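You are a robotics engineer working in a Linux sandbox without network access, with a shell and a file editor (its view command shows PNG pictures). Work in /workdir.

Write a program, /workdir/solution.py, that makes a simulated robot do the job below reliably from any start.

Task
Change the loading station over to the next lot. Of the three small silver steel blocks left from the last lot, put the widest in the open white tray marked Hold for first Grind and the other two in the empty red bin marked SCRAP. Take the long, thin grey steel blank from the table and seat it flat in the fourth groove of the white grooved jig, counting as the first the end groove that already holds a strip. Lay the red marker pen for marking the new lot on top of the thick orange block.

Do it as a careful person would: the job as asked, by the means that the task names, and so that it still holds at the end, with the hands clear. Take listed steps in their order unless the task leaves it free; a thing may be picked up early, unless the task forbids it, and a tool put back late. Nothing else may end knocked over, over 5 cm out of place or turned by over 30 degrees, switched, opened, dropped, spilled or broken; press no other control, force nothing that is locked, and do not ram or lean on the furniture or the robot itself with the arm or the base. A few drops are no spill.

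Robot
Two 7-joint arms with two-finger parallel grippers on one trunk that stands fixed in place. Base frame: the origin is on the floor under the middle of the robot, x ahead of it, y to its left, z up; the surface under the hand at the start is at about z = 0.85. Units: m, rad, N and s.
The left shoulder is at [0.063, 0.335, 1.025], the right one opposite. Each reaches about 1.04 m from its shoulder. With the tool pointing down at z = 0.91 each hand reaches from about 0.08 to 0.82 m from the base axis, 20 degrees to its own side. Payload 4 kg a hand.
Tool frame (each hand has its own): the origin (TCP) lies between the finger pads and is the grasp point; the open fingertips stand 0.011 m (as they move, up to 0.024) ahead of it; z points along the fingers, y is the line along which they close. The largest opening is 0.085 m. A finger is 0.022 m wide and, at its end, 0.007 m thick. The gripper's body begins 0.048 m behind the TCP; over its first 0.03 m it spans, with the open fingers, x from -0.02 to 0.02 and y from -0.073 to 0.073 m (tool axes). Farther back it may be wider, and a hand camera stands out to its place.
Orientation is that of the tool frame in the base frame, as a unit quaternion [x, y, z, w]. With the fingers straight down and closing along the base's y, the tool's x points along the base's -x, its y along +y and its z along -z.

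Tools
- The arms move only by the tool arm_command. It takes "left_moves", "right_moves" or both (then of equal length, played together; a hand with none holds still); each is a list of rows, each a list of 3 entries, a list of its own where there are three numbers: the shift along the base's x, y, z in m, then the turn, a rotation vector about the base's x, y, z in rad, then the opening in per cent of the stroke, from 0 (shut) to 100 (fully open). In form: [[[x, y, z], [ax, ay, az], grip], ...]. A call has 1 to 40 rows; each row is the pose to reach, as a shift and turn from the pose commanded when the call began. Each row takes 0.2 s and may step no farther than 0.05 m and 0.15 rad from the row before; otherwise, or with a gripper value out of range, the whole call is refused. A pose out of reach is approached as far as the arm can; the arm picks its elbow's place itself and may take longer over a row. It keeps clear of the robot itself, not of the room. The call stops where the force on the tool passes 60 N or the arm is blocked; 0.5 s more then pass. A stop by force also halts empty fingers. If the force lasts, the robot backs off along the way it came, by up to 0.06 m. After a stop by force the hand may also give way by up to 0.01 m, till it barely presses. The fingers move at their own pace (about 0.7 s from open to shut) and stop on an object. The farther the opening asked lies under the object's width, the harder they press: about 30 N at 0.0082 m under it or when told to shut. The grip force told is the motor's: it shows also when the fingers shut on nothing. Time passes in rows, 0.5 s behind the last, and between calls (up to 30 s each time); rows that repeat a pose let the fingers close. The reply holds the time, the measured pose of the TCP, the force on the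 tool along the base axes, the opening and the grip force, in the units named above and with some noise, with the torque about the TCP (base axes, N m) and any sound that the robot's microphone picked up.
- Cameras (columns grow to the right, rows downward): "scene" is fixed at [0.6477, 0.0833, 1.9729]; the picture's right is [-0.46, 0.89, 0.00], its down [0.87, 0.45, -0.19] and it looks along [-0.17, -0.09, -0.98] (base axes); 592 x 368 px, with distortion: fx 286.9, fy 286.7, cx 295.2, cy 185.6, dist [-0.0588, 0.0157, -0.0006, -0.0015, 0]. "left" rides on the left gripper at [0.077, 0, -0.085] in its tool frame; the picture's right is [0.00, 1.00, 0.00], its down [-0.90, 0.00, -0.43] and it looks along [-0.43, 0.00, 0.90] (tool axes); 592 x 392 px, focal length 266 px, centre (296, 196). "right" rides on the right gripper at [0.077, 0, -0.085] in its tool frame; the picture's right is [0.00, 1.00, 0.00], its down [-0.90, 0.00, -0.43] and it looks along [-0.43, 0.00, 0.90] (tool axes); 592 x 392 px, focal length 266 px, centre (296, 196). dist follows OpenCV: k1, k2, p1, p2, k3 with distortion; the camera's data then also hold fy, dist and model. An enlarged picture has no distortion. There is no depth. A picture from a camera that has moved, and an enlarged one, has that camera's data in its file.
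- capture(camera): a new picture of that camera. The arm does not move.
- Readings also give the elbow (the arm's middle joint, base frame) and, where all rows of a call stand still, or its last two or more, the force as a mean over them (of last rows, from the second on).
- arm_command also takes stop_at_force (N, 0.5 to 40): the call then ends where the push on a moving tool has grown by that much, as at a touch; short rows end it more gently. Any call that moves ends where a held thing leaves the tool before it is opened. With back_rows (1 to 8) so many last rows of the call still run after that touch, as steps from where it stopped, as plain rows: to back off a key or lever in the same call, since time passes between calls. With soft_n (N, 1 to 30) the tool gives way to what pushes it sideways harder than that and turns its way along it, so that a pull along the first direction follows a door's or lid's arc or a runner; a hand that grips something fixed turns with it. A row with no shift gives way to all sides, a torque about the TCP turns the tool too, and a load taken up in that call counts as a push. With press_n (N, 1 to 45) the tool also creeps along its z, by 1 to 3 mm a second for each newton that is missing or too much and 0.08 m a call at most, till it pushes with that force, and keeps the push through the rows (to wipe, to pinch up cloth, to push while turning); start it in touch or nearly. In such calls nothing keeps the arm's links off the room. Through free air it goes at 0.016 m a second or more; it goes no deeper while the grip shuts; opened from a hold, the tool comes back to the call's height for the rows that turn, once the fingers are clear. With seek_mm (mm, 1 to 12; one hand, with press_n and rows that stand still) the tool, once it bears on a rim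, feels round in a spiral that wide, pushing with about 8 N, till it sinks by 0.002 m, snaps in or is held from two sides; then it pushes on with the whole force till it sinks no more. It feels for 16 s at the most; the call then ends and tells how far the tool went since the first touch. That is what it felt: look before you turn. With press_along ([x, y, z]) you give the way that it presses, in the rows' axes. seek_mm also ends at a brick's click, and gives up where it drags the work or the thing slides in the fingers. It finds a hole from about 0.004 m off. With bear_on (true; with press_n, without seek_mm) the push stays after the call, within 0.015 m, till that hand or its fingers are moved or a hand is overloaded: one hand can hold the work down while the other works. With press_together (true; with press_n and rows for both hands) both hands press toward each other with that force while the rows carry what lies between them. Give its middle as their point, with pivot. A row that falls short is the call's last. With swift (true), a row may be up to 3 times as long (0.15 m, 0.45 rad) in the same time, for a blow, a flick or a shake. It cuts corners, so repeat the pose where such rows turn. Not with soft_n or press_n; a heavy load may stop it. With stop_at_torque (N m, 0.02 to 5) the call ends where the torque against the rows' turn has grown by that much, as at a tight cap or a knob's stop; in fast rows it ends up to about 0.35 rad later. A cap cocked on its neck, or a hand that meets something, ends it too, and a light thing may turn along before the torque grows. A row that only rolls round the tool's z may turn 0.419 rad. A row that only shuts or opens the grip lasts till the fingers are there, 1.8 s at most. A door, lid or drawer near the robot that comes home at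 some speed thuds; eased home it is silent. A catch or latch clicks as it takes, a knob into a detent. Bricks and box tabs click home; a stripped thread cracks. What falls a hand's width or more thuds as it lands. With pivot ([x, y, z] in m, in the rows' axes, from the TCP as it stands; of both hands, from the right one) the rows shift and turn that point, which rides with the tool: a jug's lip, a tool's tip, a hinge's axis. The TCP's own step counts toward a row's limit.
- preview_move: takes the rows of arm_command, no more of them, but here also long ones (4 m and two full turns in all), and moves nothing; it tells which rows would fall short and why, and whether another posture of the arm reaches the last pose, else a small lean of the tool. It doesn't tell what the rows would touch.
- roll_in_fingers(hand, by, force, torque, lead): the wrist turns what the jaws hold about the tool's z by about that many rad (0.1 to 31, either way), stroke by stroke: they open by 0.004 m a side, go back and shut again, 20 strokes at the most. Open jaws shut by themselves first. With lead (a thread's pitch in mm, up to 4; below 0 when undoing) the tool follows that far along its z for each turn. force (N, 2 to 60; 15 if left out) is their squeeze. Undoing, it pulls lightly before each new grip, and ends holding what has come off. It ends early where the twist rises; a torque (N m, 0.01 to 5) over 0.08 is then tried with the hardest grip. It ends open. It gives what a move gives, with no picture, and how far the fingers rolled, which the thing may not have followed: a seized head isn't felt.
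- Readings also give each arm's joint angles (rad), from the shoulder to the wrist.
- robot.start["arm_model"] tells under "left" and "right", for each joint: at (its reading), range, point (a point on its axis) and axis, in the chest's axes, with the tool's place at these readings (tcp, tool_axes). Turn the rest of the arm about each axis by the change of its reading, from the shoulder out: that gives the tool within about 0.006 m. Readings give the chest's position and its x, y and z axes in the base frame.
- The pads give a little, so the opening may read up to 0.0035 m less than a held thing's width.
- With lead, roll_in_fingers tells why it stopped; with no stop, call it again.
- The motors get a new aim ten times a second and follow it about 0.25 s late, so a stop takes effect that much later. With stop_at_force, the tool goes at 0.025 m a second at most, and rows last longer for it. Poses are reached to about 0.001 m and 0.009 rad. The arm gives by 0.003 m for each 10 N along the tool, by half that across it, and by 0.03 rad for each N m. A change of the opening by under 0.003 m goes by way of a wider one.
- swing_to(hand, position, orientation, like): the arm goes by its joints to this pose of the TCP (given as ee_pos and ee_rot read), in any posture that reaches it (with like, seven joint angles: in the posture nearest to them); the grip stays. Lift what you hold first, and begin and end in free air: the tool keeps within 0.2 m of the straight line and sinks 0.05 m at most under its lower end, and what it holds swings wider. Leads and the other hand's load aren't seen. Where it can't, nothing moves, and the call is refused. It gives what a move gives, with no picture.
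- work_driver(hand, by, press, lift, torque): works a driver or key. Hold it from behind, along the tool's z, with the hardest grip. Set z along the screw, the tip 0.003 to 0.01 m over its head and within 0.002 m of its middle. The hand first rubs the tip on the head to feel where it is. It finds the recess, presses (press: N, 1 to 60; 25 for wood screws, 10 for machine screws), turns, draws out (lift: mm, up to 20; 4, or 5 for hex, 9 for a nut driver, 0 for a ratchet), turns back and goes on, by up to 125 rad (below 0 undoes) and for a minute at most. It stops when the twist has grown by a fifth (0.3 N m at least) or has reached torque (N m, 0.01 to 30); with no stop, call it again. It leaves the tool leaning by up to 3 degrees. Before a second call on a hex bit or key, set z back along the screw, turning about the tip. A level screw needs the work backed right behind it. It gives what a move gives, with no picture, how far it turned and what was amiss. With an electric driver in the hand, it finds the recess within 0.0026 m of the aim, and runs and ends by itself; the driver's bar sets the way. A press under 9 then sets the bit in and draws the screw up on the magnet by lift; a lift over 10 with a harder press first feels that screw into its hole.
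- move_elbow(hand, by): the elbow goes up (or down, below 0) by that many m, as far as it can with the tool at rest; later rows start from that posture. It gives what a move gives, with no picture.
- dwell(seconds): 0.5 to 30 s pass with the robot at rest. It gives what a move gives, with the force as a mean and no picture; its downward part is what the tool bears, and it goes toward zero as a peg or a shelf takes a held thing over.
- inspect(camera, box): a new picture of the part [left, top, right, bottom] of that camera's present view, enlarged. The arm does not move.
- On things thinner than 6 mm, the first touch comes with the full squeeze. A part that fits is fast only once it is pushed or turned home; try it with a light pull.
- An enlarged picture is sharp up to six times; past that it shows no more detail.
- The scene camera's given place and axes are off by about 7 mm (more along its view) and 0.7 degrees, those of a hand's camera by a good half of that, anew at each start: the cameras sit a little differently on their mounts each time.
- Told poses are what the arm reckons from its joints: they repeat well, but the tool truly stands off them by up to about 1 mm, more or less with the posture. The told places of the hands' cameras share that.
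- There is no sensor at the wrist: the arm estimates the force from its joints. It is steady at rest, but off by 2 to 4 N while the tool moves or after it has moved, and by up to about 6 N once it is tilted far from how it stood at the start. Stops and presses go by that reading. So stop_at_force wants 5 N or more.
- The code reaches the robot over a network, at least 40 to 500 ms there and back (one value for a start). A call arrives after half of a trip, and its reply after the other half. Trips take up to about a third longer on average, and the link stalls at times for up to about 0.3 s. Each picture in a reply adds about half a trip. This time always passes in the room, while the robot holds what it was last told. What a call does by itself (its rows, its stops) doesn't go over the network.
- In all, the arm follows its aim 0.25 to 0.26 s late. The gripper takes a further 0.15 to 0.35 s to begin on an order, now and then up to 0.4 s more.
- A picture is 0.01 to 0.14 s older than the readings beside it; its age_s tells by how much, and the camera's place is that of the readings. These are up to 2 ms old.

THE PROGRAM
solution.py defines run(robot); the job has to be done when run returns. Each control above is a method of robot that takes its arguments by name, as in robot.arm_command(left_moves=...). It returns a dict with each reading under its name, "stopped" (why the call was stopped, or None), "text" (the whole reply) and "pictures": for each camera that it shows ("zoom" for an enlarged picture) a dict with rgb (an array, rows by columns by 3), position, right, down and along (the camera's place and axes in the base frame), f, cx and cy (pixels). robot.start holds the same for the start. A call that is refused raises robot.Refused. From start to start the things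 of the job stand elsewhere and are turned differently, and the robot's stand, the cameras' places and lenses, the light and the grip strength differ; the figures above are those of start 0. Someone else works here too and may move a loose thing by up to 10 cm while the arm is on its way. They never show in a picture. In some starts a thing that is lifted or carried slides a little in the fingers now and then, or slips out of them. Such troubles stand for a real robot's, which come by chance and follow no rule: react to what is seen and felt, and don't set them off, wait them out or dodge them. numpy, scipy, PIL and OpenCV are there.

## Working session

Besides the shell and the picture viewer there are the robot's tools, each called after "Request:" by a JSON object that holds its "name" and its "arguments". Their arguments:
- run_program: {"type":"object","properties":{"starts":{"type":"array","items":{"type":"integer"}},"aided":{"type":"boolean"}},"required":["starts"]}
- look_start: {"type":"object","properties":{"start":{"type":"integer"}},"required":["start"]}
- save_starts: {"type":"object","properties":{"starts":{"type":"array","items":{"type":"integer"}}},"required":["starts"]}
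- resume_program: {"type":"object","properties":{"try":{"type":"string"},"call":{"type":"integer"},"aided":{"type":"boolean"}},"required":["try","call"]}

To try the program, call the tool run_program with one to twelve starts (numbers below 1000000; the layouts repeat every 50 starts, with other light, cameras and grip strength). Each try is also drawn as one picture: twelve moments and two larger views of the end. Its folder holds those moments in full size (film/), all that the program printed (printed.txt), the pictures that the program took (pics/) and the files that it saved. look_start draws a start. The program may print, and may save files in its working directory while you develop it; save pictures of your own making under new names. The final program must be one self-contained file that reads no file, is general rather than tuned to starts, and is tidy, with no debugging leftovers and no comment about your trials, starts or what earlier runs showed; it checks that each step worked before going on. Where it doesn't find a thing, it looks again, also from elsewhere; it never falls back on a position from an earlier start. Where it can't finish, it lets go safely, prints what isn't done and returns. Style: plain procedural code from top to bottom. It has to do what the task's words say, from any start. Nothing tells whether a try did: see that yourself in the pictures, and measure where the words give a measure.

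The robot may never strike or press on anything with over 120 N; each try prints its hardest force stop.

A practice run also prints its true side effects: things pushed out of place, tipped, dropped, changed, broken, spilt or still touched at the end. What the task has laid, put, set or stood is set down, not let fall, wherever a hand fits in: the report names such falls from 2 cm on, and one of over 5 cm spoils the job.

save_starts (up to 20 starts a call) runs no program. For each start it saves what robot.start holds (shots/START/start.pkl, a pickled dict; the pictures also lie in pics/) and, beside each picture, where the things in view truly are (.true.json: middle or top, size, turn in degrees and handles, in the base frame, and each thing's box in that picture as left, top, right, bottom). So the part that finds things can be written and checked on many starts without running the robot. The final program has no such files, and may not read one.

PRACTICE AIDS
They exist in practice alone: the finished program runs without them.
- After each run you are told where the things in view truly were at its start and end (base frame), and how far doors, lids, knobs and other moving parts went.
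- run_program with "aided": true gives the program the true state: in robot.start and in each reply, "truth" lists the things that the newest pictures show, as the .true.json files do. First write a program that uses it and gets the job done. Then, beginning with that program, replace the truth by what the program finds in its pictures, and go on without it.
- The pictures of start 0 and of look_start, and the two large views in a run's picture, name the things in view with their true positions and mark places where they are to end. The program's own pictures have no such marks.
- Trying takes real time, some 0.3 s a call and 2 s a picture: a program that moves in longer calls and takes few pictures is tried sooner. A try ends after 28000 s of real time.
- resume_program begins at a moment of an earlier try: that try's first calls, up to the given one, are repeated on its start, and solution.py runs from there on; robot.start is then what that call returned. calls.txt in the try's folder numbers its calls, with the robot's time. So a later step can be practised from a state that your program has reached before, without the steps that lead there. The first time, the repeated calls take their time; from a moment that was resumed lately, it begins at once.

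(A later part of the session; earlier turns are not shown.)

View /workdir/pics/a.png

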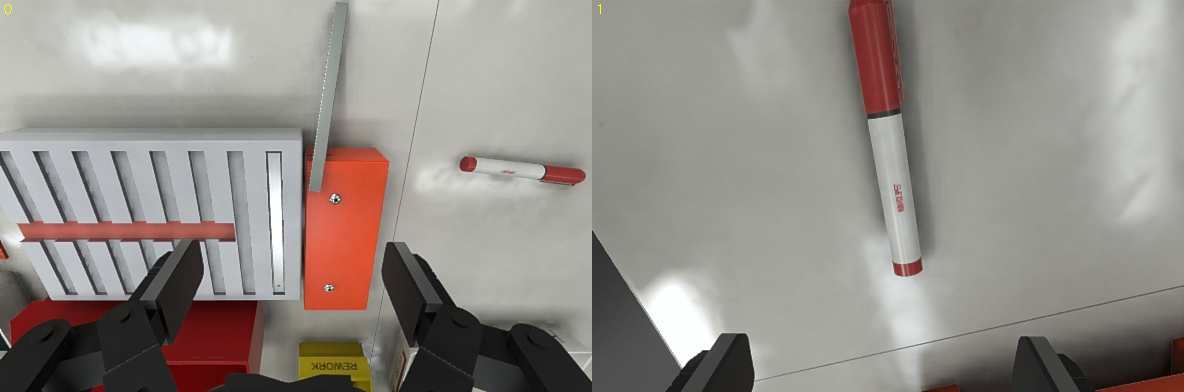

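```bash
cd /workdir && wc -l p_*.py d_*.py && cat build.sh && cat p_shapes.py p_vision.py
```

```text
  251 p_arm.py
  258 p_find.py
  165 p_fit.py
  398 p_job.py
  101 p_shapes.py
  167 p_vision.py
   12 d_mis.py
   26 d_shim.py
   78 d_spy.py
 1456 total
cat p_shapes.py p_vision.py p_fit.py p_arm.py p_find.py p_job.py > solution.py
case "$1" in dev) cat d_spy.py >> solution.py;; shim) cat d_spy.py d_shim.py >> solution.py;; esac
python -m py_compile solution.py
"""Changes the loading station over to the next lot. Units: m, rad, N."""
import cv2
import numpy as np
from scipy.ndimage import gaussian_filter1d, maximum_filter1d
from scipy.optimize import least_squares
from scipy.spatial.transform import Rotation

TABLE = 0.85
GROOVE_FLOOR = TABLE + 0.051
PITCH = 0.0355          # from groove to groove
MOUNT_ERROR = np.array([0.003, 0.003, 0.006, 0.005, 0.005, 0.005])


# ---------------------------------------------------------------- what the things look like
# Each thing has its own frame: x along it, z up from what it stands on. The jig's frame lies in
# the middle of the fourth groove from the closed end of the cross channel, with y toward that end.

def mirrored(layer, x, y, length, breadth):
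    """A part of a shape together with its mirror images."""
    return [(layer, a, b, length, breadth) for a in {x, -x} for b in {y, -y}]


def loop(length, width, z, corner=0.001):
    """The four edges of a level rectangle, anticlockwise, without its corners."""
    x, y = length / 2, width / 2
    return [((-x + corner, -y, z), (x - corner, -y, z)), ((x, -y + corner, z), (x, y - corner, z)),
            ((x - corner, y, z), (-x + corner, y, z)), ((-x, y - corner, z), (-x, -y + corner, z))]


def steel_bar(length, width, height, step, least, zoom, gaps):
    return {"size": (length, width, height), "cell": 0.001, "step": step, "period": 180, "apart": 0.012,
            "parts": mirrored("side", length / 4, width / 2, length / 2 - 0.004, 0)
            + mirrored("end", length / 2, 0, 0, width - 0.003)
            + mirrored("no side", length / 2 + 0.011, width / 2, 0.004, 0)
            + mirrored("calm", 0, width / 2 + 0.009, length, 0.004)
            + mirrored("plain", length / 4, 0, length / 2, width - 0.003),
            "level": height, "least": least, "sure": 0.48, "gaps": gaps,
            "view turn": 0, "view height": 0.1, "zoom": zoom}


def groove_edges():
    """The upper edges of the jig's grooves and cross channel, with the brighter top on their left."""
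    edges = []
    for y in PITCH * np.arange(-4, 4):
        for near, far in ((0.016, 0.085), (-0.085, -0.016)):
            edges += [((far, y - 0.0075), (near, y - 0.0075)), ((near, y + 0.0075), (far, y + 0.0075))]
        edges += [((0.0888, y + 0.005), (0.0888, y - 0.005)), ((-0.0888, y - 0.005), (-0.0888, y + 0.005))]
        if -4.5 * PITCH < y - PITCH < 0.5 * PITCH:
            edges += [((0.0115, y - 0.011), (0.0115, y - 0.025)), ((-0.0115, y - 0.025), (-0.0115, y - 0.011))]
    return [((*a, 0.056), (*b, 0.056)) for a, b in edges]


NARROW, WIDE = [148, 76, 444, 272], [92, 10, 500, 280]
SHAPES = {
    "block 20": steel_bar(0.035, 0.020, 0.009, 6, 0.28, NARROW, [(0.018, 0.0215), (0.033, 0.0365), (0.0078, 0.0095)]),
    "block 10": steel_bar(0.035, 0.010, 0.009, 6, 0.28, NARROW, [(0.0035, 0.011), (0.033, 0.0365)]),
    "block 5": steel_bar(0.035, 0.005, 0.009, 6, 0.28, NARROW, [(0.0035, 0.011), (0.033, 0.0365)]),
    "blank": steel_bar(0.172, 0.012, 0.002, 1.5, 0.36, WIDE, [(0.0117, 0.0135)]),
    "marker": {
        "size": (0.135, 0.018, 0.018), "level": 0.009, "cell": 0.002, "step": 3, "period": 360, "apart": 0.03,
        "parts": [("red", 0.034, 0, 0.016, 0.008), ("red", 0.055, 0, 0.016, 0.008),
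                  ("warm", -0.064, 0, 0.004, 0.008), ("plain", -0.048, 0, 0.02, 0.008),
                  ("plain", 0.004, 0, 0.02, 0.008), ("end", 0.0675, 0, 0, 0.008),
                  ("side", 0.045, 0.009, 0.036, 0), ("side", 0.045, -0.009, 0.036, 0)],
        "edges": loop(0.135, 0.018, 0.009, 0.004), "reach": (0.005, 0.003, 0.002),
        "least": 0.55, "sure": 0.68, "gaps": [(0.014, 0.024)], "view turn": 0, "view height": 0.1, "zoom": WIDE},
    "orange block": {
        "size": (0.198, 0.079, 0.05), "level": 0.05, "cell": 0.003, "step": 3, "period": 180, "apart": 0.05,
        "parts": mirrored("orange", 0.05, 0.02, 0.09, 0.034)
        + mirrored("side", 0.05, 0.0395, 0.09, 0) + mirrored("end", 0.099, 0, 0, 0.07),
        "corners": [(x, y, z) for x in (-0.099, 0.099) for y in (-0.0395, 0.0395) for z in (0, 0.05)],
        "above": 0, "layer": "warm", "sign": 1, "reach": (0.02, 0.008, 0.003),
        "least": 0.5, "sure": 0.6, "view turn": np.pi / 2, "view height": 0.11, "zoom": None},
    "bin": {
        "size": (0.302, 0.102, 0.115), "level": 0.115, "cell": 0.004, "step": 4, "period": 360, "apart": 0.05,
        "parts": [("red", x, y, 0.075, 0.04) for x in (-0.06, 0.02, 0.105) for y in (-0.025, 0.025)]
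        + [("side", x, y, 0.11, 0) for x in (-0.035, 0.085) for y in (-0.05, 0.05)],
        "corners": [(x, y, z) for y in (-0.051, 0.051)
                    for x, z in ((0.151, 0), (0.151, 0.115), (-0.098, 0.115), (-0.151, 0.062), (-0.13, 0))],
        "above": 0.05, "layer": "red", "sign": 1, "reach": (0.04, 0.025, 0.01, 0.004),
        "least": 0.5, "sure": 0.6, "view turn": np.pi / 2, "view height": 0.06, "zoom": None},
    "tray": {
        "size": (0.26, 0.174, 0.052), "level": 0.052, "cell": 0.0025, "step": 2, "period": 180, "apart": 0.05,
        "parts": mirrored("side rim", 0.06, 0.0848, 0.11, 0) + mirrored("end rim", 0.1275, 0.04, 0, 0.07)
        + mirrored("plain", 0.06, 0, 0.11, 0.15) + [("calm", 0, 0, 0.16, 0.08)],
        "edges": loop(0.26, 0.174, 0.052, 0.012) + [(b, a) for a, b in loop(0.251, 0.165, 0.052, 0.008)],
        "sign": 1, "reach": (0.006, 0.003, 0.002),
        "least": 0.55, "sure": 0.68, "view turn": np.pi / 2, "view height": 0.11, "zoom": None},
    "jig": {
        "size": (0.198, 0.345, 0.056), "level": 0.056, "cell": 0.0025, "step": 2, "period": 360, "apart": 0.02,
        "parts": [("warm", 0, y, 0.016, 0.01) for y in (-0.155, -0.145, -0.1, -0.05, 0.034, 0.042, 0.05)]
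        + [("plain", 0, y, 0.016, 0.005) for y in (0.072, 0.079, 0.086)] + mirrored("plain", 0.06, 0, 0.05, 0.24)
        + mirrored("plain", 0.024, 0.04, 0.006, 0.08) + [("plain", x, -0.12, 0.006, 0.06) for x in (-0.024, 0.024)],
        "edges": groove_edges(), "sign": 1, "reach": (0.006, 0.003, 0.0015, 0.001),
        "least": 0.6, "sure": 0.75, "view turn": 0, "view height": 0.11, "zoom": None},
}
BLOCKS = ("block 20", "block 10", "block 5")


LARGE = ("jig", "orange block", "bin", "tray")
STEEL = BLOCKS + ("blank",)
# ---------------------------------------------------------------- pictures

def unit(vectors):
    return vectors / np.linalg.norm(vectors, axis=-1, keepdims=True)


def wrapped(angle, near, period=2 * np.pi):
    return near + (angle - near + period / 2) % period - period / 2


def place(pose, points):
    """Points of a thing's own frame in the base frame; pose is (x, y, yaw)."""
    c, s = np.cos(pose[2]), np.sin(pose[2])
    return np.asarray(points, float) @ [[c, s, 0], [-s, c, 0], [0, 0, 1]] + [pose[0], pose[1], 0]


def local(pose, points):
    """Where points of the base frame lie in a thing's own frame (x and y)."""
    c, s = np.cos(pose[2]), np.sin(pose[2])
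    return (np.asarray(points, float)[..., :2] - pose[:2]) @ [[c, -s], [s, c]]


def relative(frame, pose):
    """A pose in a thing's own frame, with its ends not told apart."""
    return np.r_[local(frame, pose), wrapped(pose[2] - frame[2], 0, np.pi)]


def alike(pose, other, distance, turn):
    difference = relative(pose, other)
    return np.linalg.norm(difference[:2]) < distance and abs(difference[2]) < turn


def mounted(view, mount):
    """The view with its told place corrected by a shift and a turn in the camera's axes."""
    position, axes = view["told"]
    return {**view, "position": position + axes @ mount[:3],
            "axes": axes @ Rotation.from_rotvec(mount[3:]).as_matrix()}


def make_view(picture, mount):
    axes = np.column_stack([picture["right"], picture["down"], picture["along"]])
    rgb = picture["rgb"].astype(np.float32)
    return mounted({"rgb": cv2.GaussianBlur(rgb, (0, 0), 0.8), "free": np.ones(rgb.shape[:2], np.uint8),
                    "grey": np.log(rgb @ np.float32([0.2, 0.5, 0.3]) + 20),
                    "told": (np.array(picture["position"]), Rotation.from_matrix(axes).as_matrix()),
                    "f": picture["f"], "centre": np.array([picture["cx"], picture["cy"]])}, mount)


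def project(view, points):
    rays = (np.asarray(points, float) - view["position"]) @ view["axes"]
    return view["centre"] + view["f"] * rays[..., :2] / np.maximum(rays[..., 2:], 1e-3)


def masked(view, bodies):
    """The view without what these bodies, given by their corners, cover."""
    free = view["free"].copy()
    for corners in bodies:
        cv2.fillConvexPoly(free, cv2.convexHull(np.int32(project(view, corners).clip(-2e4, 2e4))), 0)
    return {**view, "free": free}


def sample(image, pixels):
    flat = (pixels - 0.5).astype(np.float32).reshape(len(pixels), -1, 2)
    values = cv2.remap(image, flat, None, cv2.INTER_LINEAR, borderMode=cv2.BORDER_REPLICATE)
    return values.reshape(pixels.shape[:-1] + image.shape[2:])


def in_view(view, pixels, border):
    inside = (pixels > border).all(-1) & (pixels < np.array(view["free"].shape[::-1]) - border).all(-1)
    return inside & (sample(view["free"], pixels) > 0).reshape(inside.shape)


def ramp(values, low, high):
    return np.clip((values - low) / (high - low), 0, 1)


def colours(rgb):
    """How well each pixel fits the colours that the things are told apart by."""
    r, g, b = np.moveaxis(rgb, -1, 0)
    top = np.maximum(np.maximum(r, g), b) + 5
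    saturation = 1 - (np.minimum(np.minimum(r, g), b) + 5) / top
    redness, yellowness = (r - g) / top, (g - b) / top
    return {"plain": ramp(saturation, 0.36, 0.24) * ramp(top, 45, 80),
            "warm": ramp(redness, 0.2, 0.35),
            "red": ramp(redness, 0.35, 0.5) * ramp(yellowness, 0.085, 0.045),
            "orange": ramp(redness, 0.3, 0.45) * ramp(yellowness, 0.03, 0.07) * ramp(top, 110, 150)}


def colour_along(view, layer, points):
    return colours(sample(view["rgb"], project(view, points)))[layer]


def search(view, shapes, centre, half, base=TABLE, count=8):
    """Matches shapes of one kind to the picture, seen from above, where they stand at the base height.

    A shape's parts are rectangles, each of which should show an edge or a colour.
    Gives the best separate matches round the centre as (score, name, pose)."""
    kind, half = SHAPES[shapes[0]], np.asarray(half)
    cell, margin = kind["cell"], max(kind["size"]) / 2 + 0.02
    corner = np.asarray(centre[:2]) - half - margin
    xs, ys = (corner[i] + np.arange(0, 2 * (half[i] + margin), cell / 2) for i in (0, 1))
    pixels = project(view, np.stack(np.broadcast_arrays(xs[None], ys[:, None], base + kind["level"]), -1))
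    seen = in_view(view, pixels, 1)
    if seen.sum() * cell ** 2 / 4 < kind["size"][0] * kind["size"][1] / 2:
        return []
    left, top, width, height = cv2.boundingRect(seen.astype(np.uint8))
    crop = np.s_[top:top + height // 2 * 2, left:left + width // 2 * 2]
    corner = np.array([xs[left], ys[top]]) + cell / 4
    size = np.array([width // 2, height // 2])
    rgb, grey, seen = (cv2.resize(image, size, interpolation=cv2.INTER_AREA) for image in (
        sample(view["rgb"], pixels[crop]), sample(view["grey"], pixels[crop]), np.float32(seen[crop])))
    sharp = cv2.GaussianBlur(grey, (0, 0), 0.6) - cv2.GaussianBlur(grey, (0, 0), 2.5)
    slope = np.hypot(*np.gradient(sharp))
    noise = 0.004 + 0.8 * np.quantile(slope[seen > 0.9], 0.35)
    maps = {**colours(rgb), "calm": 1 / (1 + (cv2.blur(slope, (3, 3)) / (2.5 * noise)) ** 2)}
    needed = {part[0] for name in shapes for part in SHAPES[name]["parts"]}
    hidden = np.float32(0 if shapes[0] in STEEL else 0.3)
    maps = {name: maps[name] * seen + max(hidden, 0.4 if name == "calm" else 0.15) * (1 - seen)
            for name in needed & set(maps)}

    found = []
    for yaw in np.radians(np.arange(0, kind["period"], kind["step"])):
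        turn = np.array([[np.cos(yaw), -np.sin(yaw)], [np.sin(yaw), np.cos(yaw)]])
        extent = np.int32(abs(turn.T) @ size)
        warp = np.c_[turn, size / 2 - turn @ extent / 2]
        turned = {name: cv2.warpAffine(image, warp, extent, flags=cv2.INTER_LINEAR | cv2.WARP_INVERSE_MAP)
                  for name, image in {**maps, "sharp": sharp, "seen": seen}.items()}
        shown = turned["seen"] > 0.9
        for name, dx, dy, run, across in (("side", 0, 1, (9, 1), (3, 1)), ("end", 1, 0, (1, 5), (1, 3))):
            if name in needed:
                edge = cv2.blur(cv2.Sobel(turned["sharp"], -1, dx, dy, ksize=1, scale=0.5), run) ** 2
                askew = cv2.blur(cv2.Sobel(turned["sharp"], -1, dy, dx, ksize=1, scale=0.5) ** 2, run)
                edge /= cv2.dilate(edge, np.ones(across), iterations=3) + askew + (2 * noise) ** 2
                turned[name] = np.where(shown, cv2.dilate(edge, np.ones(across)), hidden)
                turned["no " + name] = 1 - turned[name]
            if name + " rim" in needed:
                ridge = -cv2.blur(cv2.Sobel(turned["sharp"], -1, 2 * dx, 2 * dy, ksize=1), run)
                ridge = cv2.dilate(np.maximum(ridge, 0), np.ones(across))
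                turned[name + " rim"] = np.where(shown, ridge / (ridge + 2 * noise), hidden)
        pad = int(margin / cell) + 2
        logs = {}
        for name in shapes:
            total = np.zeros(extent[::-1], np.float32)
            for layer, u, v, length, breadth in SHAPES[name]["parts"]:
                window = (int(length / cell / 2) * 2 + 1, int(breadth / cell / 2) * 2 + 1)
                if (layer, window) not in logs:
                    mean = np.pad(cv2.blur(turned[layer], window), pad)
                    logs[layer, window] = np.log(np.maximum(mean, 0) + 0.03)
                column, row = pad + round(u / cell), pad + round(v / cell)
                total += logs[layer, window][row:row + extent[1], column:column + extent[0]]
            total /= len(SHAPES[name]["parts"])
            rows, columns = np.nonzero((total == cv2.dilate(total, np.ones((9, 9)))) & (total > np.log(max(0.3, hidden + 0.06))))
            for row, column in zip(rows, columns):
                at = corner + cell * (warp @ [column, row, 1])
                if (abs(at - centre[:2]) <= half).all():
                    found.append((float(np.exp(total[row, column])), name, np.r_[at, yaw]))
    return best_apart(found, kind["apart"], count)


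def best_apart(matches, apart, count):
    kept = []
    for match in sorted(matches, key=lambda match: -match[0]):
        if all(np.linalg.norm(match[2][:2] - other[2][:2]) > apart for other in kept):
            kept.append(match)
        if len(kept) == count:
            break
    return kept
```

```bash
cd /workdir && cat p_fit.py p_arm.py
```

```text
def outline(view, name, pose, base):
    """Points on a thing's edges in its own frame, each with a second point just ahead of it."""
    shape = SHAPES[name]
    if "corners" in shape:
        corners = np.array(shape["corners"])
        pixels = project(view, place(pose, corners) + [0, 0, base])
        hull = corners[cv2.convexHull(np.float32(pixels), clockwise=True, returnPoints=False)[:, 0]]
        edges = [edge for edge in zip(hull, np.roll(hull, -1, axis=0)) if min(edge[0][2], edge[1][2]) >= shape["above"]]
    else:
        edges = np.array(shape["edges"])
    points, ahead = [], []
    for start, end in edges:
        length = np.linalg.norm(end - start)
        count = int(np.clip(length / 0.004, 4, 30))
        points.append(start + (end - start) * (np.arange(count)[:, None] + 0.5) / count + [0, 0, base])
        ahead.append(points[-1] + (end - start) * 0.001 / length)
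    return np.vstack(points), np.vstack(ahead)


def trace(view, name, pose, base, reach):
    """Looks for the thing's edges within reach of where the pose puts them."""
    shape = SHAPES[name]
    image = colours(view["rgb"])[shape["layer"]] if "layer" in shape else view["grey"]
    points, ahead = outline(view, name, pose, base)
    pixels = project(view, place(pose, points))
    along = unit(project(view, place(pose, ahead)) - pixels)
    normal = along[:, ::-1] * [1, -1]
    scale = view["f"] / np.maximum((place(pose, points) - view["position"]) @ view["axes"][:, 2], 0.05)
    span = max(reach * np.median(scale), 1.5)
    offsets = np.arange(-np.ceil(span) - 3, np.ceil(span) + 3.1, 0.25)
    profiles = sample(image, pixels[:, None, None] + normal[:, None, None] * offsets[:, None, None]
                      + along[:, None, None] * np.arange(-3, 4)[:, None]).mean(2)
    slopes = 4 * gaussian_filter1d(profiles, 3, axis=1, order=1)
    slopes = slopes * shape["sign"] if "sign" in shape else abs(slopes)
    peaks = (slopes >= np.roll(slopes, 1, 1)) & (slopes > np.roll(slopes, -1, 1)) & (abs(offsets) <= span)
    best = (slopes * peaks * np.exp(-(offsets / span) ** 2)).argmax(1).clip(1, len(offsets) - 2)
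    rows = np.arange(len(best))
    before, peak, after = (slopes[rows, best + k] for k in (-1, 0, 1))
    offset = offsets[best] + 0.125 * (before - after) / np.minimum(before - 2 * peak + after, -1e-9)
    shown = in_view(view, pixels, 4)
    strong = peak > (0.05 if "layer" in shape else 0.012)
    found = shown & peaks[rows, best] & strong
    return {"points": points[found], "pixels": (pixels + normal * offset[:, None])[found],
            "normal": normal[found], "scale": scale[found], "shown": shown.sum(), "count": len(shown)}


def misfit(view, pose, edges):
    """How far each traced edge point lies from the model's edge."""
    shift = project(view, place(pose, edges["points"])) - edges["pixels"]
    return (shift * edges["normal"]).sum(1) / edges["scale"]


def fit(view, name, pose, base=TABLE, reaches=None):
    """Moves the pose till the model's edges lie on the picture's. Also gives the share that does."""
    for reach in reaches or SHAPES[name]["reach"]:
        edges, start = trace(view, name, pose, base, reach), pose
        if len(edges["points"]) < 8:
            return pose, 0.0
        pose = least_squares(lambda p: np.r_[misfit(view, p, edges), (p - start) * [0.05, 0.05, 0.002]] / reach,
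                             start, loss="cauchy", f_scale=0.3, x_scale=[0.001, 0.001, 0.01], max_nfev=20).x
    close = abs(misfit(view, pose, edges)) < np.maximum(reach / 2, 0.6 / edges["scale"])
    return pose, close.sum() / max(edges["shown"], 0.6 * edges["count"])


def sharpness(view, pose, z, axis, run, offsets):
    """How sharp an edge runs along one of a thing's axes, over the run, at each of the offsets from that axis."""
    pieces = int((run[1] - run[0]) / 0.012) + 1
    along, across = np.meshgrid(np.linspace(*run, 12 * pieces), offsets, indexing="ij")
    points = np.dstack([along, across][::1 - 2 * axis] + [np.full(along.shape, z)])
    grey = sample(view["grey"], project(view, place(pose, points))).reshape(pieces, 12, -1).mean(1)
    slopes = 4 * abs(gaussian_filter1d(grey, 3, order=1) - gaussian_filter1d(grey, 10, order=1))
    return np.exp(np.log(slopes + 0.01).mean(0)) - 0.01


def opposite_edges(view, pose, levels, axis, run, gap, reach):
    """Finds the two edges of a bar that lie a gap apart: gives their merit, middle and strengths, and the noise."""
    step = np.linalg.norm([*pose[:2], levels[0]] - view["position"]) / view["f"] / 4
    half, free = round(gap / 2 / step), int(reach / step) + 1
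    offsets = step * np.arange(-half - free - 24, half + free + 25)
    top, foot = (sharpness(view, pose, z, axis, run, offsets) for z in levels)
    camera = local(pose, view["position"])[1 - axis]
    middles = np.arange(half + 24, len(offsets) - half - 24)
    strengths = [maximum_filter1d(np.hypot(top, foot * (side * camera > gap / 2 + 0.02) * 0.7), 3)[middles + side * half]
                 for side in (-1, 1)]
    noise = np.quantile(top, 0.25) + 0.0005
    merit = gaussian_filter1d(np.log(strengths[0] + noise) + np.log(strengths[1] + noise), 1)
    best = merit.argmax()
    return merit[best], offsets[middles[best]], sorted(strength[best] for strength in strengths), noise


def fit_bar(view, names, pose, base, reach=0.008):
    """Fits the likeliest of some steel bars of one length near the pose. Gives (score, name, pose)."""
    length, _, height = SHAPES[names[0]]["size"]
    levels, end = (base + height, base), length / 2
    for turns in np.outer([0.002, 0.0005], np.arange(-4, 5)) / length:
        (_, shift, sides, noise), name, yaw = max(
            ((opposite_edges(view, pose + [0, 0, turn], levels, 0, (0.003 - end, end - 0.003),
                             SHAPES[name]["size"][1], reach), name, pose[2] + turn)
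             for turn in turns for name in names), key=lambda option: option[0][0])
        pose = np.r_[place([*pose[:2], yaw], [0, shift, 0])[:2], yaw]
        half = SHAPES[name]["size"][1] / 2
        _, shift, ends, _ = opposite_edges(view, pose, levels, 1, (0.001 - half, half - 0.001), length, reach)
        pose, reach = np.r_[place(pose, [shift, 0, 0])[:2], yaw], 0.003
    offsets = np.arange(-0.02, 0.02, np.linalg.norm([*pose[:2], base] - view["position"]) / view["f"] / 4)
    beyond = [sharpness(view, pose, levels[0], 0, run, offsets) for run in (
        (end + 0.008, end + 0.016), (-end - 0.016, -end - 0.008))]
    runs_on = max(min(edge[abs(offsets - y) < 0.0015].max() for y in (-half, half)) for edge in beyond)
    doubt = 3 * noise + 0.03 * sides[1]
    middle = place(pose, np.linspace([0.003 - end, 0, levels[0]], [end - 0.003, 0, levels[0]], 30))
    grey = colour_along(view, "plain", middle).mean()
    return grey * np.sqrt(sides[0] / (sides[0] + doubt + runs_on) * ends[0] / (ends[0] + doubt)), name, pose


def across_channel(view, jig):
    """The pose of a blank that bridges the jig's red cross channel, or None."""
    (length, width, height), step = SHAPES["blank"]["size"], 0.00025
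    along, across = np.meshgrid(np.linspace(-0.007, 0.007, 8), np.arange(-0.16, 0.055, step))
    levels, bridges = [GROOVE_FLOOR + height] * 2, []
    for slope in np.arange(-0.8, 0.81, 0.02):
        pixels = project(view, place(jig, np.dstack([along, across + slope * along, 0 * along + levels[0]])))
        red, green, _ = np.moveaxis(sample(view["rgb"], pixels), -1, 0)
        rise = gaussian_filter1d(((red - green) / (red + 5)).mean(1), 2, order=1) * in_view(view, pixels, 1).all(1)
        half = round(width / 2 * np.hypot(1, slope) / step)
        merit = np.sqrt(np.maximum(-rise[:-2 * half], 0) * np.maximum(rise[2 * half:], 0))
        bridges.append((merit.max(), across[merit.argmax() + half, 0], np.arctan(slope)))
    merit, y, turn = max(bridges)
    if merit < 0.015:
        return None
    pose = max((np.r_[place(jig, [0, y, 0])[:2], jig[2] + turn + more] for more in np.arange(-0.08, 0.081, 0.004)),
               key=lambda pose: opposite_edges(view, pose, levels, 0, (-0.06, 0.06), width, 0.0003)[0])
    shift = opposite_edges(view, pose, levels, 1, (0.002 - width / 2, width / 2 - 0.002), length, 0.03)[1]
    return np.r_[place(pose, [shift, 0, 0])[:2], pose[2]]


def detect(view, names, centre, half, base=TABLE, count=8):
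    """The best matches for things of one kind near the centre, as (score, name, pose)."""
    matches = []
    for score, name, pose in search(view, names, centre, half, base, count):
        if name in STEEL:
            sharp, name, pose = fit_bar(view, names, pose, base)
            matches.append((sharp * np.sqrt(score), name, pose))
            continue
        for flip in (0, np.pi) if name == "bin" else (0,):
            fitted, share = fit(view, name, pose + [0, 0, flip], base)
            matches.append((np.sqrt(share * score), name, fitted))
    return best_apart(matches, SHAPES[names[0]]["apart"], count)


def calibrate(views, poses):
    """Fits the camera's true place on its mount, and the jig's pose, to views of the jig.

    Also gives the share of the jig's edges that then lie where they should."""
    def errors(values):
        misses = np.concatenate([misfit(mounted(view, values[:6]), values[6:], edges)
                                 for view, edges in zip(views, traced)]) / (0.3 * reach)
        return np.r_[np.sign(misses) * np.sqrt(np.log1p(misses ** 2)), 4 * values[:6] / MOUNT_ERROR]

    values = np.r_[np.zeros(6), poses[0]]
    for reach in (0.012, 0.008, 0.004, 0.002, 0.001):
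        traced = [trace(view, "jig", pose, TABLE, reach) for view, pose in zip(views, poses)]
        values = least_squares(errors, values, x_scale=0.001, max_nfev=30).x
        views, poses = [mounted(view, values[:6]) for view in views], [values[6:]] * len(views)
    return values[:6], values[6:], min(fit(view, "jig", values[6:], reaches=[0.001])[1] for view in views)


# ---------------------------------------------------------------- the arms
# A stance is (x, y, z, yaw, tilt toward x, tilt toward y) of the point between the fingertips.
# At yaw 0 the fingers close along y and the camera is on the robot's side.

SIDE = {"right": -1, "left": 1}
TIP = 0.024             # from the TCP to the ends of the fingers
WRIST = 0.334           # from the wrist to the ends of the fingers
REACH = 0.723           # from the shoulder to the wrist
STROKE = 0.085
OVER_THINGS = TABLE + 0.145
FLIP = Rotation.from_euler("y", np.pi)


def heading(angle):
    return np.array([np.cos(angle), np.sin(angle)])


def hand_turn(stances):
    """The turn of the hand's frame: x away from the camera, z up the fingers."""
    stances = np.asarray(stances)
    return (Rotation.from_rotvec(stances[..., [5, 4, 4]] * [1, -1, 0])
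            * Rotation.from_rotvec(stances[..., 3:4] * [0, 0, 1]))


def shoulder(hand):
    return np.array([0.063, SIDE[hand] * 0.335, 1.025])


def outward(hand, point):
    return unit(point[:2] - shoulder(hand)[:2])


def wrist_of(hand, stance):
    """The wrist's place from the shoulder, and the yaw at which the last joint is in the middle of its range."""
    wrist = stance[:3] + hand_turn(stance).apply([0, 0, WRIST]) - shoulder(hand)
    return wrist, np.arctan2(wrist[1], wrist[0]) + SIDE[hand] * np.pi


def note_reply(cell, reply):
    """Keeps the latest readings, with each hand's stance and the gap between its fingers."""
    cell["reply"] = reply
    for hand in SIDE:
        turn = Rotation.from_quat(reply[hand + "_ee_rot"])
        down = turn.apply([0, 0, 1])
        stance = np.r_[reply[hand + "_ee_pos"] + TIP * down, 0, down[:2] / np.sinc(np.arccos(-down[2].clip(-1)) / np.pi)]
        stance[3] = wrapped((hand_turn(stance).inv() * turn * FLIP).as_rotvec()[2],
                            wrist_of(hand, stance)[1] - SIDE[hand] * reply[hand + "_joint angles"][6])
        cell[hand].update(stance=stance, gap=reply[hand + "_finger_gap"])


def grip_order(cell, hand):
    return float(np.clip(100 * cell[hand]["opening"] / STROKE, 0, 100))


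def play(cell, hand, stances, **options):
    """One call of the arm, with a row for each stance. Tells why it stopped, if it did."""
    start = cell["reply"][hand + "_ee_pos"]
    back = Rotation.from_quat(cell["reply"][hand + "_ee_rot"]).inv()
    rows = [[(stance[:3] + hand_turn(stance).apply([0, 0, TIP]) - start).tolist(),
             (hand_turn(stance) * FLIP * back).as_rotvec().tolist(), grip_order(cell, hand)] for stance in stances]
    note_reply(cell, cell["robot"].arm_command(**{hand + "_moves": rows}, **options))
    check_hold(cell, hand)
    return cell["reply"]["stopped"]


def check_hold(cell, hand):
    load = cell[hand]["load"]
    if load and cell[hand]["gap"] < load["least gap"]:
        cell[hand]["load"] = None
        cell["last seen"] = cell[hand]["stance"][:2]
        raise RuntimeError("it slipped out of the fingers")


def set_fingers(cell, hand, opening):
    cell[hand]["opening"] = opening
    rows = [[[0, 0, 0], [0, 0, 0], grip_order(cell, hand)]] * 2
    note_reply(cell, cell["robot"].arm_command(**{hand + "_moves": rows}))


def path_through(corners, step):
    """Stances along straight lines from just after the first corner to the last."""
    path = []
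    for start, change in zip(corners, np.diff(corners, axis=0)):
        count = int(max(np.linalg.norm(change[:3]) / step, np.linalg.norm(change[3:]) / 0.125) + 0.98)
        path += [start + change * (k + 1) / count for k in range(count)]
    return path or corners[-1:]


def at_height(stance, z):
    return np.r_[stance[:2], z, stance[3:]]


def move(cell, hand, *stances, step=0.04):
    """Moves through free air in straight lines, and checks that the hand arrives."""
    path = path_through([cell[hand]["stance"], *stances], step)
    for first in range(0, len(path), 40):
        stopped = play(cell, hand, path[first:first + 40])
        miss = abs(cell[hand]["stance"] - path[:first + 40][-1])
        if stopped or miss[:3].max() > 0.006 or miss[3:].max() > 0.05:
            if not stopped:
                cell[hand]["short of"].append(stances[-1])
            raise RuntimeError(f"the {hand} hand did not get through: {stopped or 'out of reach'}")


def lower(cell, hand, stance, step):
    """Feels its way down to the stance. Tells whether it touched something on the way."""
    path = path_through([cell[hand]["stance"], stance], step)
    return any(play(cell, hand, path[first:first + 40], stop_at_force=6) for first in range(0, len(path), 40))


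# ---------------------------------------------------------------- room for the hands

# What is fixed round the jig's first place, in its frame: x from and to, y from and to, height.
FURNITURE = [(0.16, 0.8, -0.33, -0.195, 0.19), (0.21, 0.8, 0.11, 0.285, 0.19), (0.21, 0.8, 0.59, 0.76, 0.19),
             (0.28, 0.8, -0.09, 0.0, 0.15), (0.08, 0.26, -0.9, -0.285, 0.09), (-0.21, 0.08, -0.7, -0.25, 0.015)]


def box_of(pose, x, y, half_length, half_width, height):
    return np.r_[place(pose, [x, y, 0])[:2], pose[2]], half_length, half_width, TABLE + height


def solids(name, pose):
    """A thing as boxes: (pose, half length, half width, top)."""
    length, width, height = SHAPES[name]["size"]
    if name == "jig":
        return [box_of(pose, 0, -0.0195, 0.099, 0.1525, height)]
    if name in ("bin", "tray"):
        return [wall for side in (-1, 1) for wall in (
            box_of(pose, 0, side * (width / 2 - 0.003), length / 2, 0.003, height),
            box_of(pose, side * (length / 2 - 0.003), 0, 0.003, width / 2, height))]
    return [box_of(pose, 0, 0, length / 2, width / 2, height)]


def boxes(cell, leave_out=()):
    """All that is known to stand on the table."""
    fixed = [box_of(cell["station"], (x0 + x1) / 2, (y0 + y1) / 2, (x1 - x0) / 2, (y1 - y0) / 2, height)
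             for x0, x1, y0, y1, height in FURNITURE]
    return fixed + [box for name, pose in cell["things"].items() if name not in leave_out
                    for box in solids(name, pose)]


def hand_points(gap, load=None):
    """Points on the outside of a gripper and its load, in the hand's frame."""
    finger, knuckle = gap / 2 + 0.0075, 0.062 + 0.13 * gap
    slices = [(-0.011, 0.011, finger, 0), (-0.011, 0.011, finger, 0.034), (-0.02, 0.02, finger + 0.018, 0.044),
              (-0.02, 0.02, (finger + 0.018 + knuckle) / 2, 0.062), (-0.02, 0.02, knuckle, 0.085),
              (-0.095, -0.066, 0.016, 0.108), (-0.038, 0.038, 0.04, 0.125), (-0.07, 0.04, 0.046, 0.168)]
    points = []
    for x0, x1, y, z in slices:
        for along in np.linspace(0, 1, int(max(x1 - x0, 2 * y) / 0.008) + 2):
            points += [(x0 + along * (x1 - x0), side, z) for side in (-y, y)]
            points += [(end, y * (2 * along - 1), z) for end in (x0, x1)]
    return np.vstack([points, load_points(load)]) if load else np.array(points)


def load_points(load, grow=0.0, height=0.0):
    """Points along the sides of a load, in the hand's frame."""
    along = np.linspace(-0.5, 0.5, 15) * (load["extent"] + 2 * grow) + load["pose"][0]
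    return Rotation.from_euler("y", load["lean"]).apply(
        [(x, side * (load["span"] / 2 + grow), height - load["hang"]) for x in along for side in (-1, 1)])


def clearance(stances, points, obstacles):
    """For each stance, the least distance from the gripper's points to the boxes."""
    stances = np.array(stances)
    points = points @ hand_turn(stances).as_matrix().transpose(0, 2, 1) + stances[:, None, :3]
    least = np.full(len(stances), 1.0)
    for pose, length, width, top in obstacles:
        outside = np.dstack([abs(local(pose, points)) - [length, width], points[..., 2] - top])
        distance = np.linalg.norm(np.maximum(outside, 0), axis=2) + np.minimum(outside.max(2), 0)
        least = np.minimum(least, distance.min(1))
    return least


def within_reach(hand, stance):
    """The stance with its yaw in the wrist's range, or None if the arm cannot take it and rise from it."""
    wrist, middle = wrist_of(hand, stance)
    lifted = wrist + [0, 0, max(OVER_THINGS - stance[2], 0)]
    yaw = wrapped(stance[3], middle)
    if np.linalg.norm(wrist) > 0.26 and np.linalg.norm(lifted) < REACH - 0.003 and abs(yaw - middle) < np.radians(166):
        return np.r_[stance[:3], yaw, stance[4:]]
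    return None


def best_stance(cell, hand, options, points, least, leave_out=()):
    """Of (stance, cost) options, a cheap one in reach that leaves much room; None if none leaves the least."""
    options = [(within_reach(hand, stance), cost) for stance, cost in options]
    options = [(stance, cost) for stance, cost in options if stance is not None]
    if not options:
        return None
    stances, costs = np.array([stance for stance, _ in options]), np.array([cost for _, cost in options], float)
    room = clearance(stances, points, boxes(cell, leave_out))
    costs += 0.0005 * abs(stances[:, 3] - cell[hand]["stance"][3]) - np.minimum(room, 0.02) + (room < least)
    for failed in cell[hand]["short of"]:
        costs += 0.1 * (abs(stances - failed) < [0.05, 0.05, 0.2, 0.2, 0.1, 0.1]).all(1)
    return stances[costs.argmin()] if room[costs.argmin()] >= least else None


def raised(hand, stance, z):
    """The stance taken up to the height, and drawn in toward the shoulder as far as the arm then needs."""
    stance = at_height(stance, max(stance[2], z))
    wrist, _ = wrist_of(hand, stance)
    excess = np.linalg.norm(wrist[:2]) - np.sqrt(REACH ** 2 - wrist[2] ** 2)
    return stance - np.r_[max(excess, 0) * unit(wrist[:2]), 0, 0, 0, 0]


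def travel(cell, hand, stance):
    """Goes up, round the shoulder at the lowest height that clears everything, and down to the stance."""
    start, obstacles, centre = cell[hand]["stance"], boxes(cell), shoulder(hand)[:2]
    points = hand_points(max(cell[hand]["gap"], cell[hand]["opening"]), cell[hand]["load"])
    radius, middle, routes = np.linalg.norm([start[:2], stance[:2]] - centre, axis=1).mean(), (start + stance) / 2, []
    for z in np.arange(TABLE + 0.035, TABLE + 0.25, 0.01):
        for distance in (radius, min(radius, 0.45)) if z > OVER_THINGS else (radius,):
            middle[:2] = centre + distance * outward(hand, middle)
            corners = [raised(hand, corner, height) for corner, height in (
                (start, min(z, OVER_THINGS)), (start, z), (middle, z), (stance, z), (stance, min(z, OVER_THINGS)))]
            room = clearance(corners + path_through(corners, 0.015), points, obstacles).min()
            routes.append((round(min(room, 0.018), 3), corners))
        if max(room for room, _ in routes) >= 0.018:
            break
    move(cell, hand, *max(routes, key=lambda route: route[0])[1], stance)


def straighten(cell, hand, most):
    """Where the elbow has wandered farther round than the most, swings the arm back upright, high in free air."""
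    if abs(cell["reply"][hand + "_joint angles"][2]) > most:
        away = outward(hand, cell[hand]["stance"])
        bearing = np.arctan2(away[1], away[0])
        travel(cell, hand, np.r_[shoulder(hand)[:2] + 0.38 * away, TABLE + 0.25, bearing + SIDE[hand] * np.pi, 0, 0])
        reply, upright = cell["reply"], [float(-SIDE[hand] * bearing), 0.2, 0, 1.4, 0, 1.55, 0]
        note_reply(cell, cell["robot"].swing_to(hand=hand, position=reply[hand + "_ee_pos"],
                                                orientation=reply[hand + "_ee_rot"], like=upright))
        check_hold(cell, hand)


def park(cell, hand):
    """Takes the hand out to its own side."""
    side = SIDE[hand]
    straighten(cell, hand, 1.2)
    stance = np.array([0.38, side * 0.65, 1.06, side * np.clip(side * cell[hand]["stance"][3], 1.5, 5), 0, 0])
    if abs(cell[hand]["stance"] - stance)[:3].max() > 0.02:
        travel(cell, hand, stance)


def use(cell, hand):
    """Makes way for this hand, and gets it ready."""
    park(cell, "left" if hand == "right" else "right")
    if not cell[hand]["load"]:
        straighten(cell, hand, 2.0)
```

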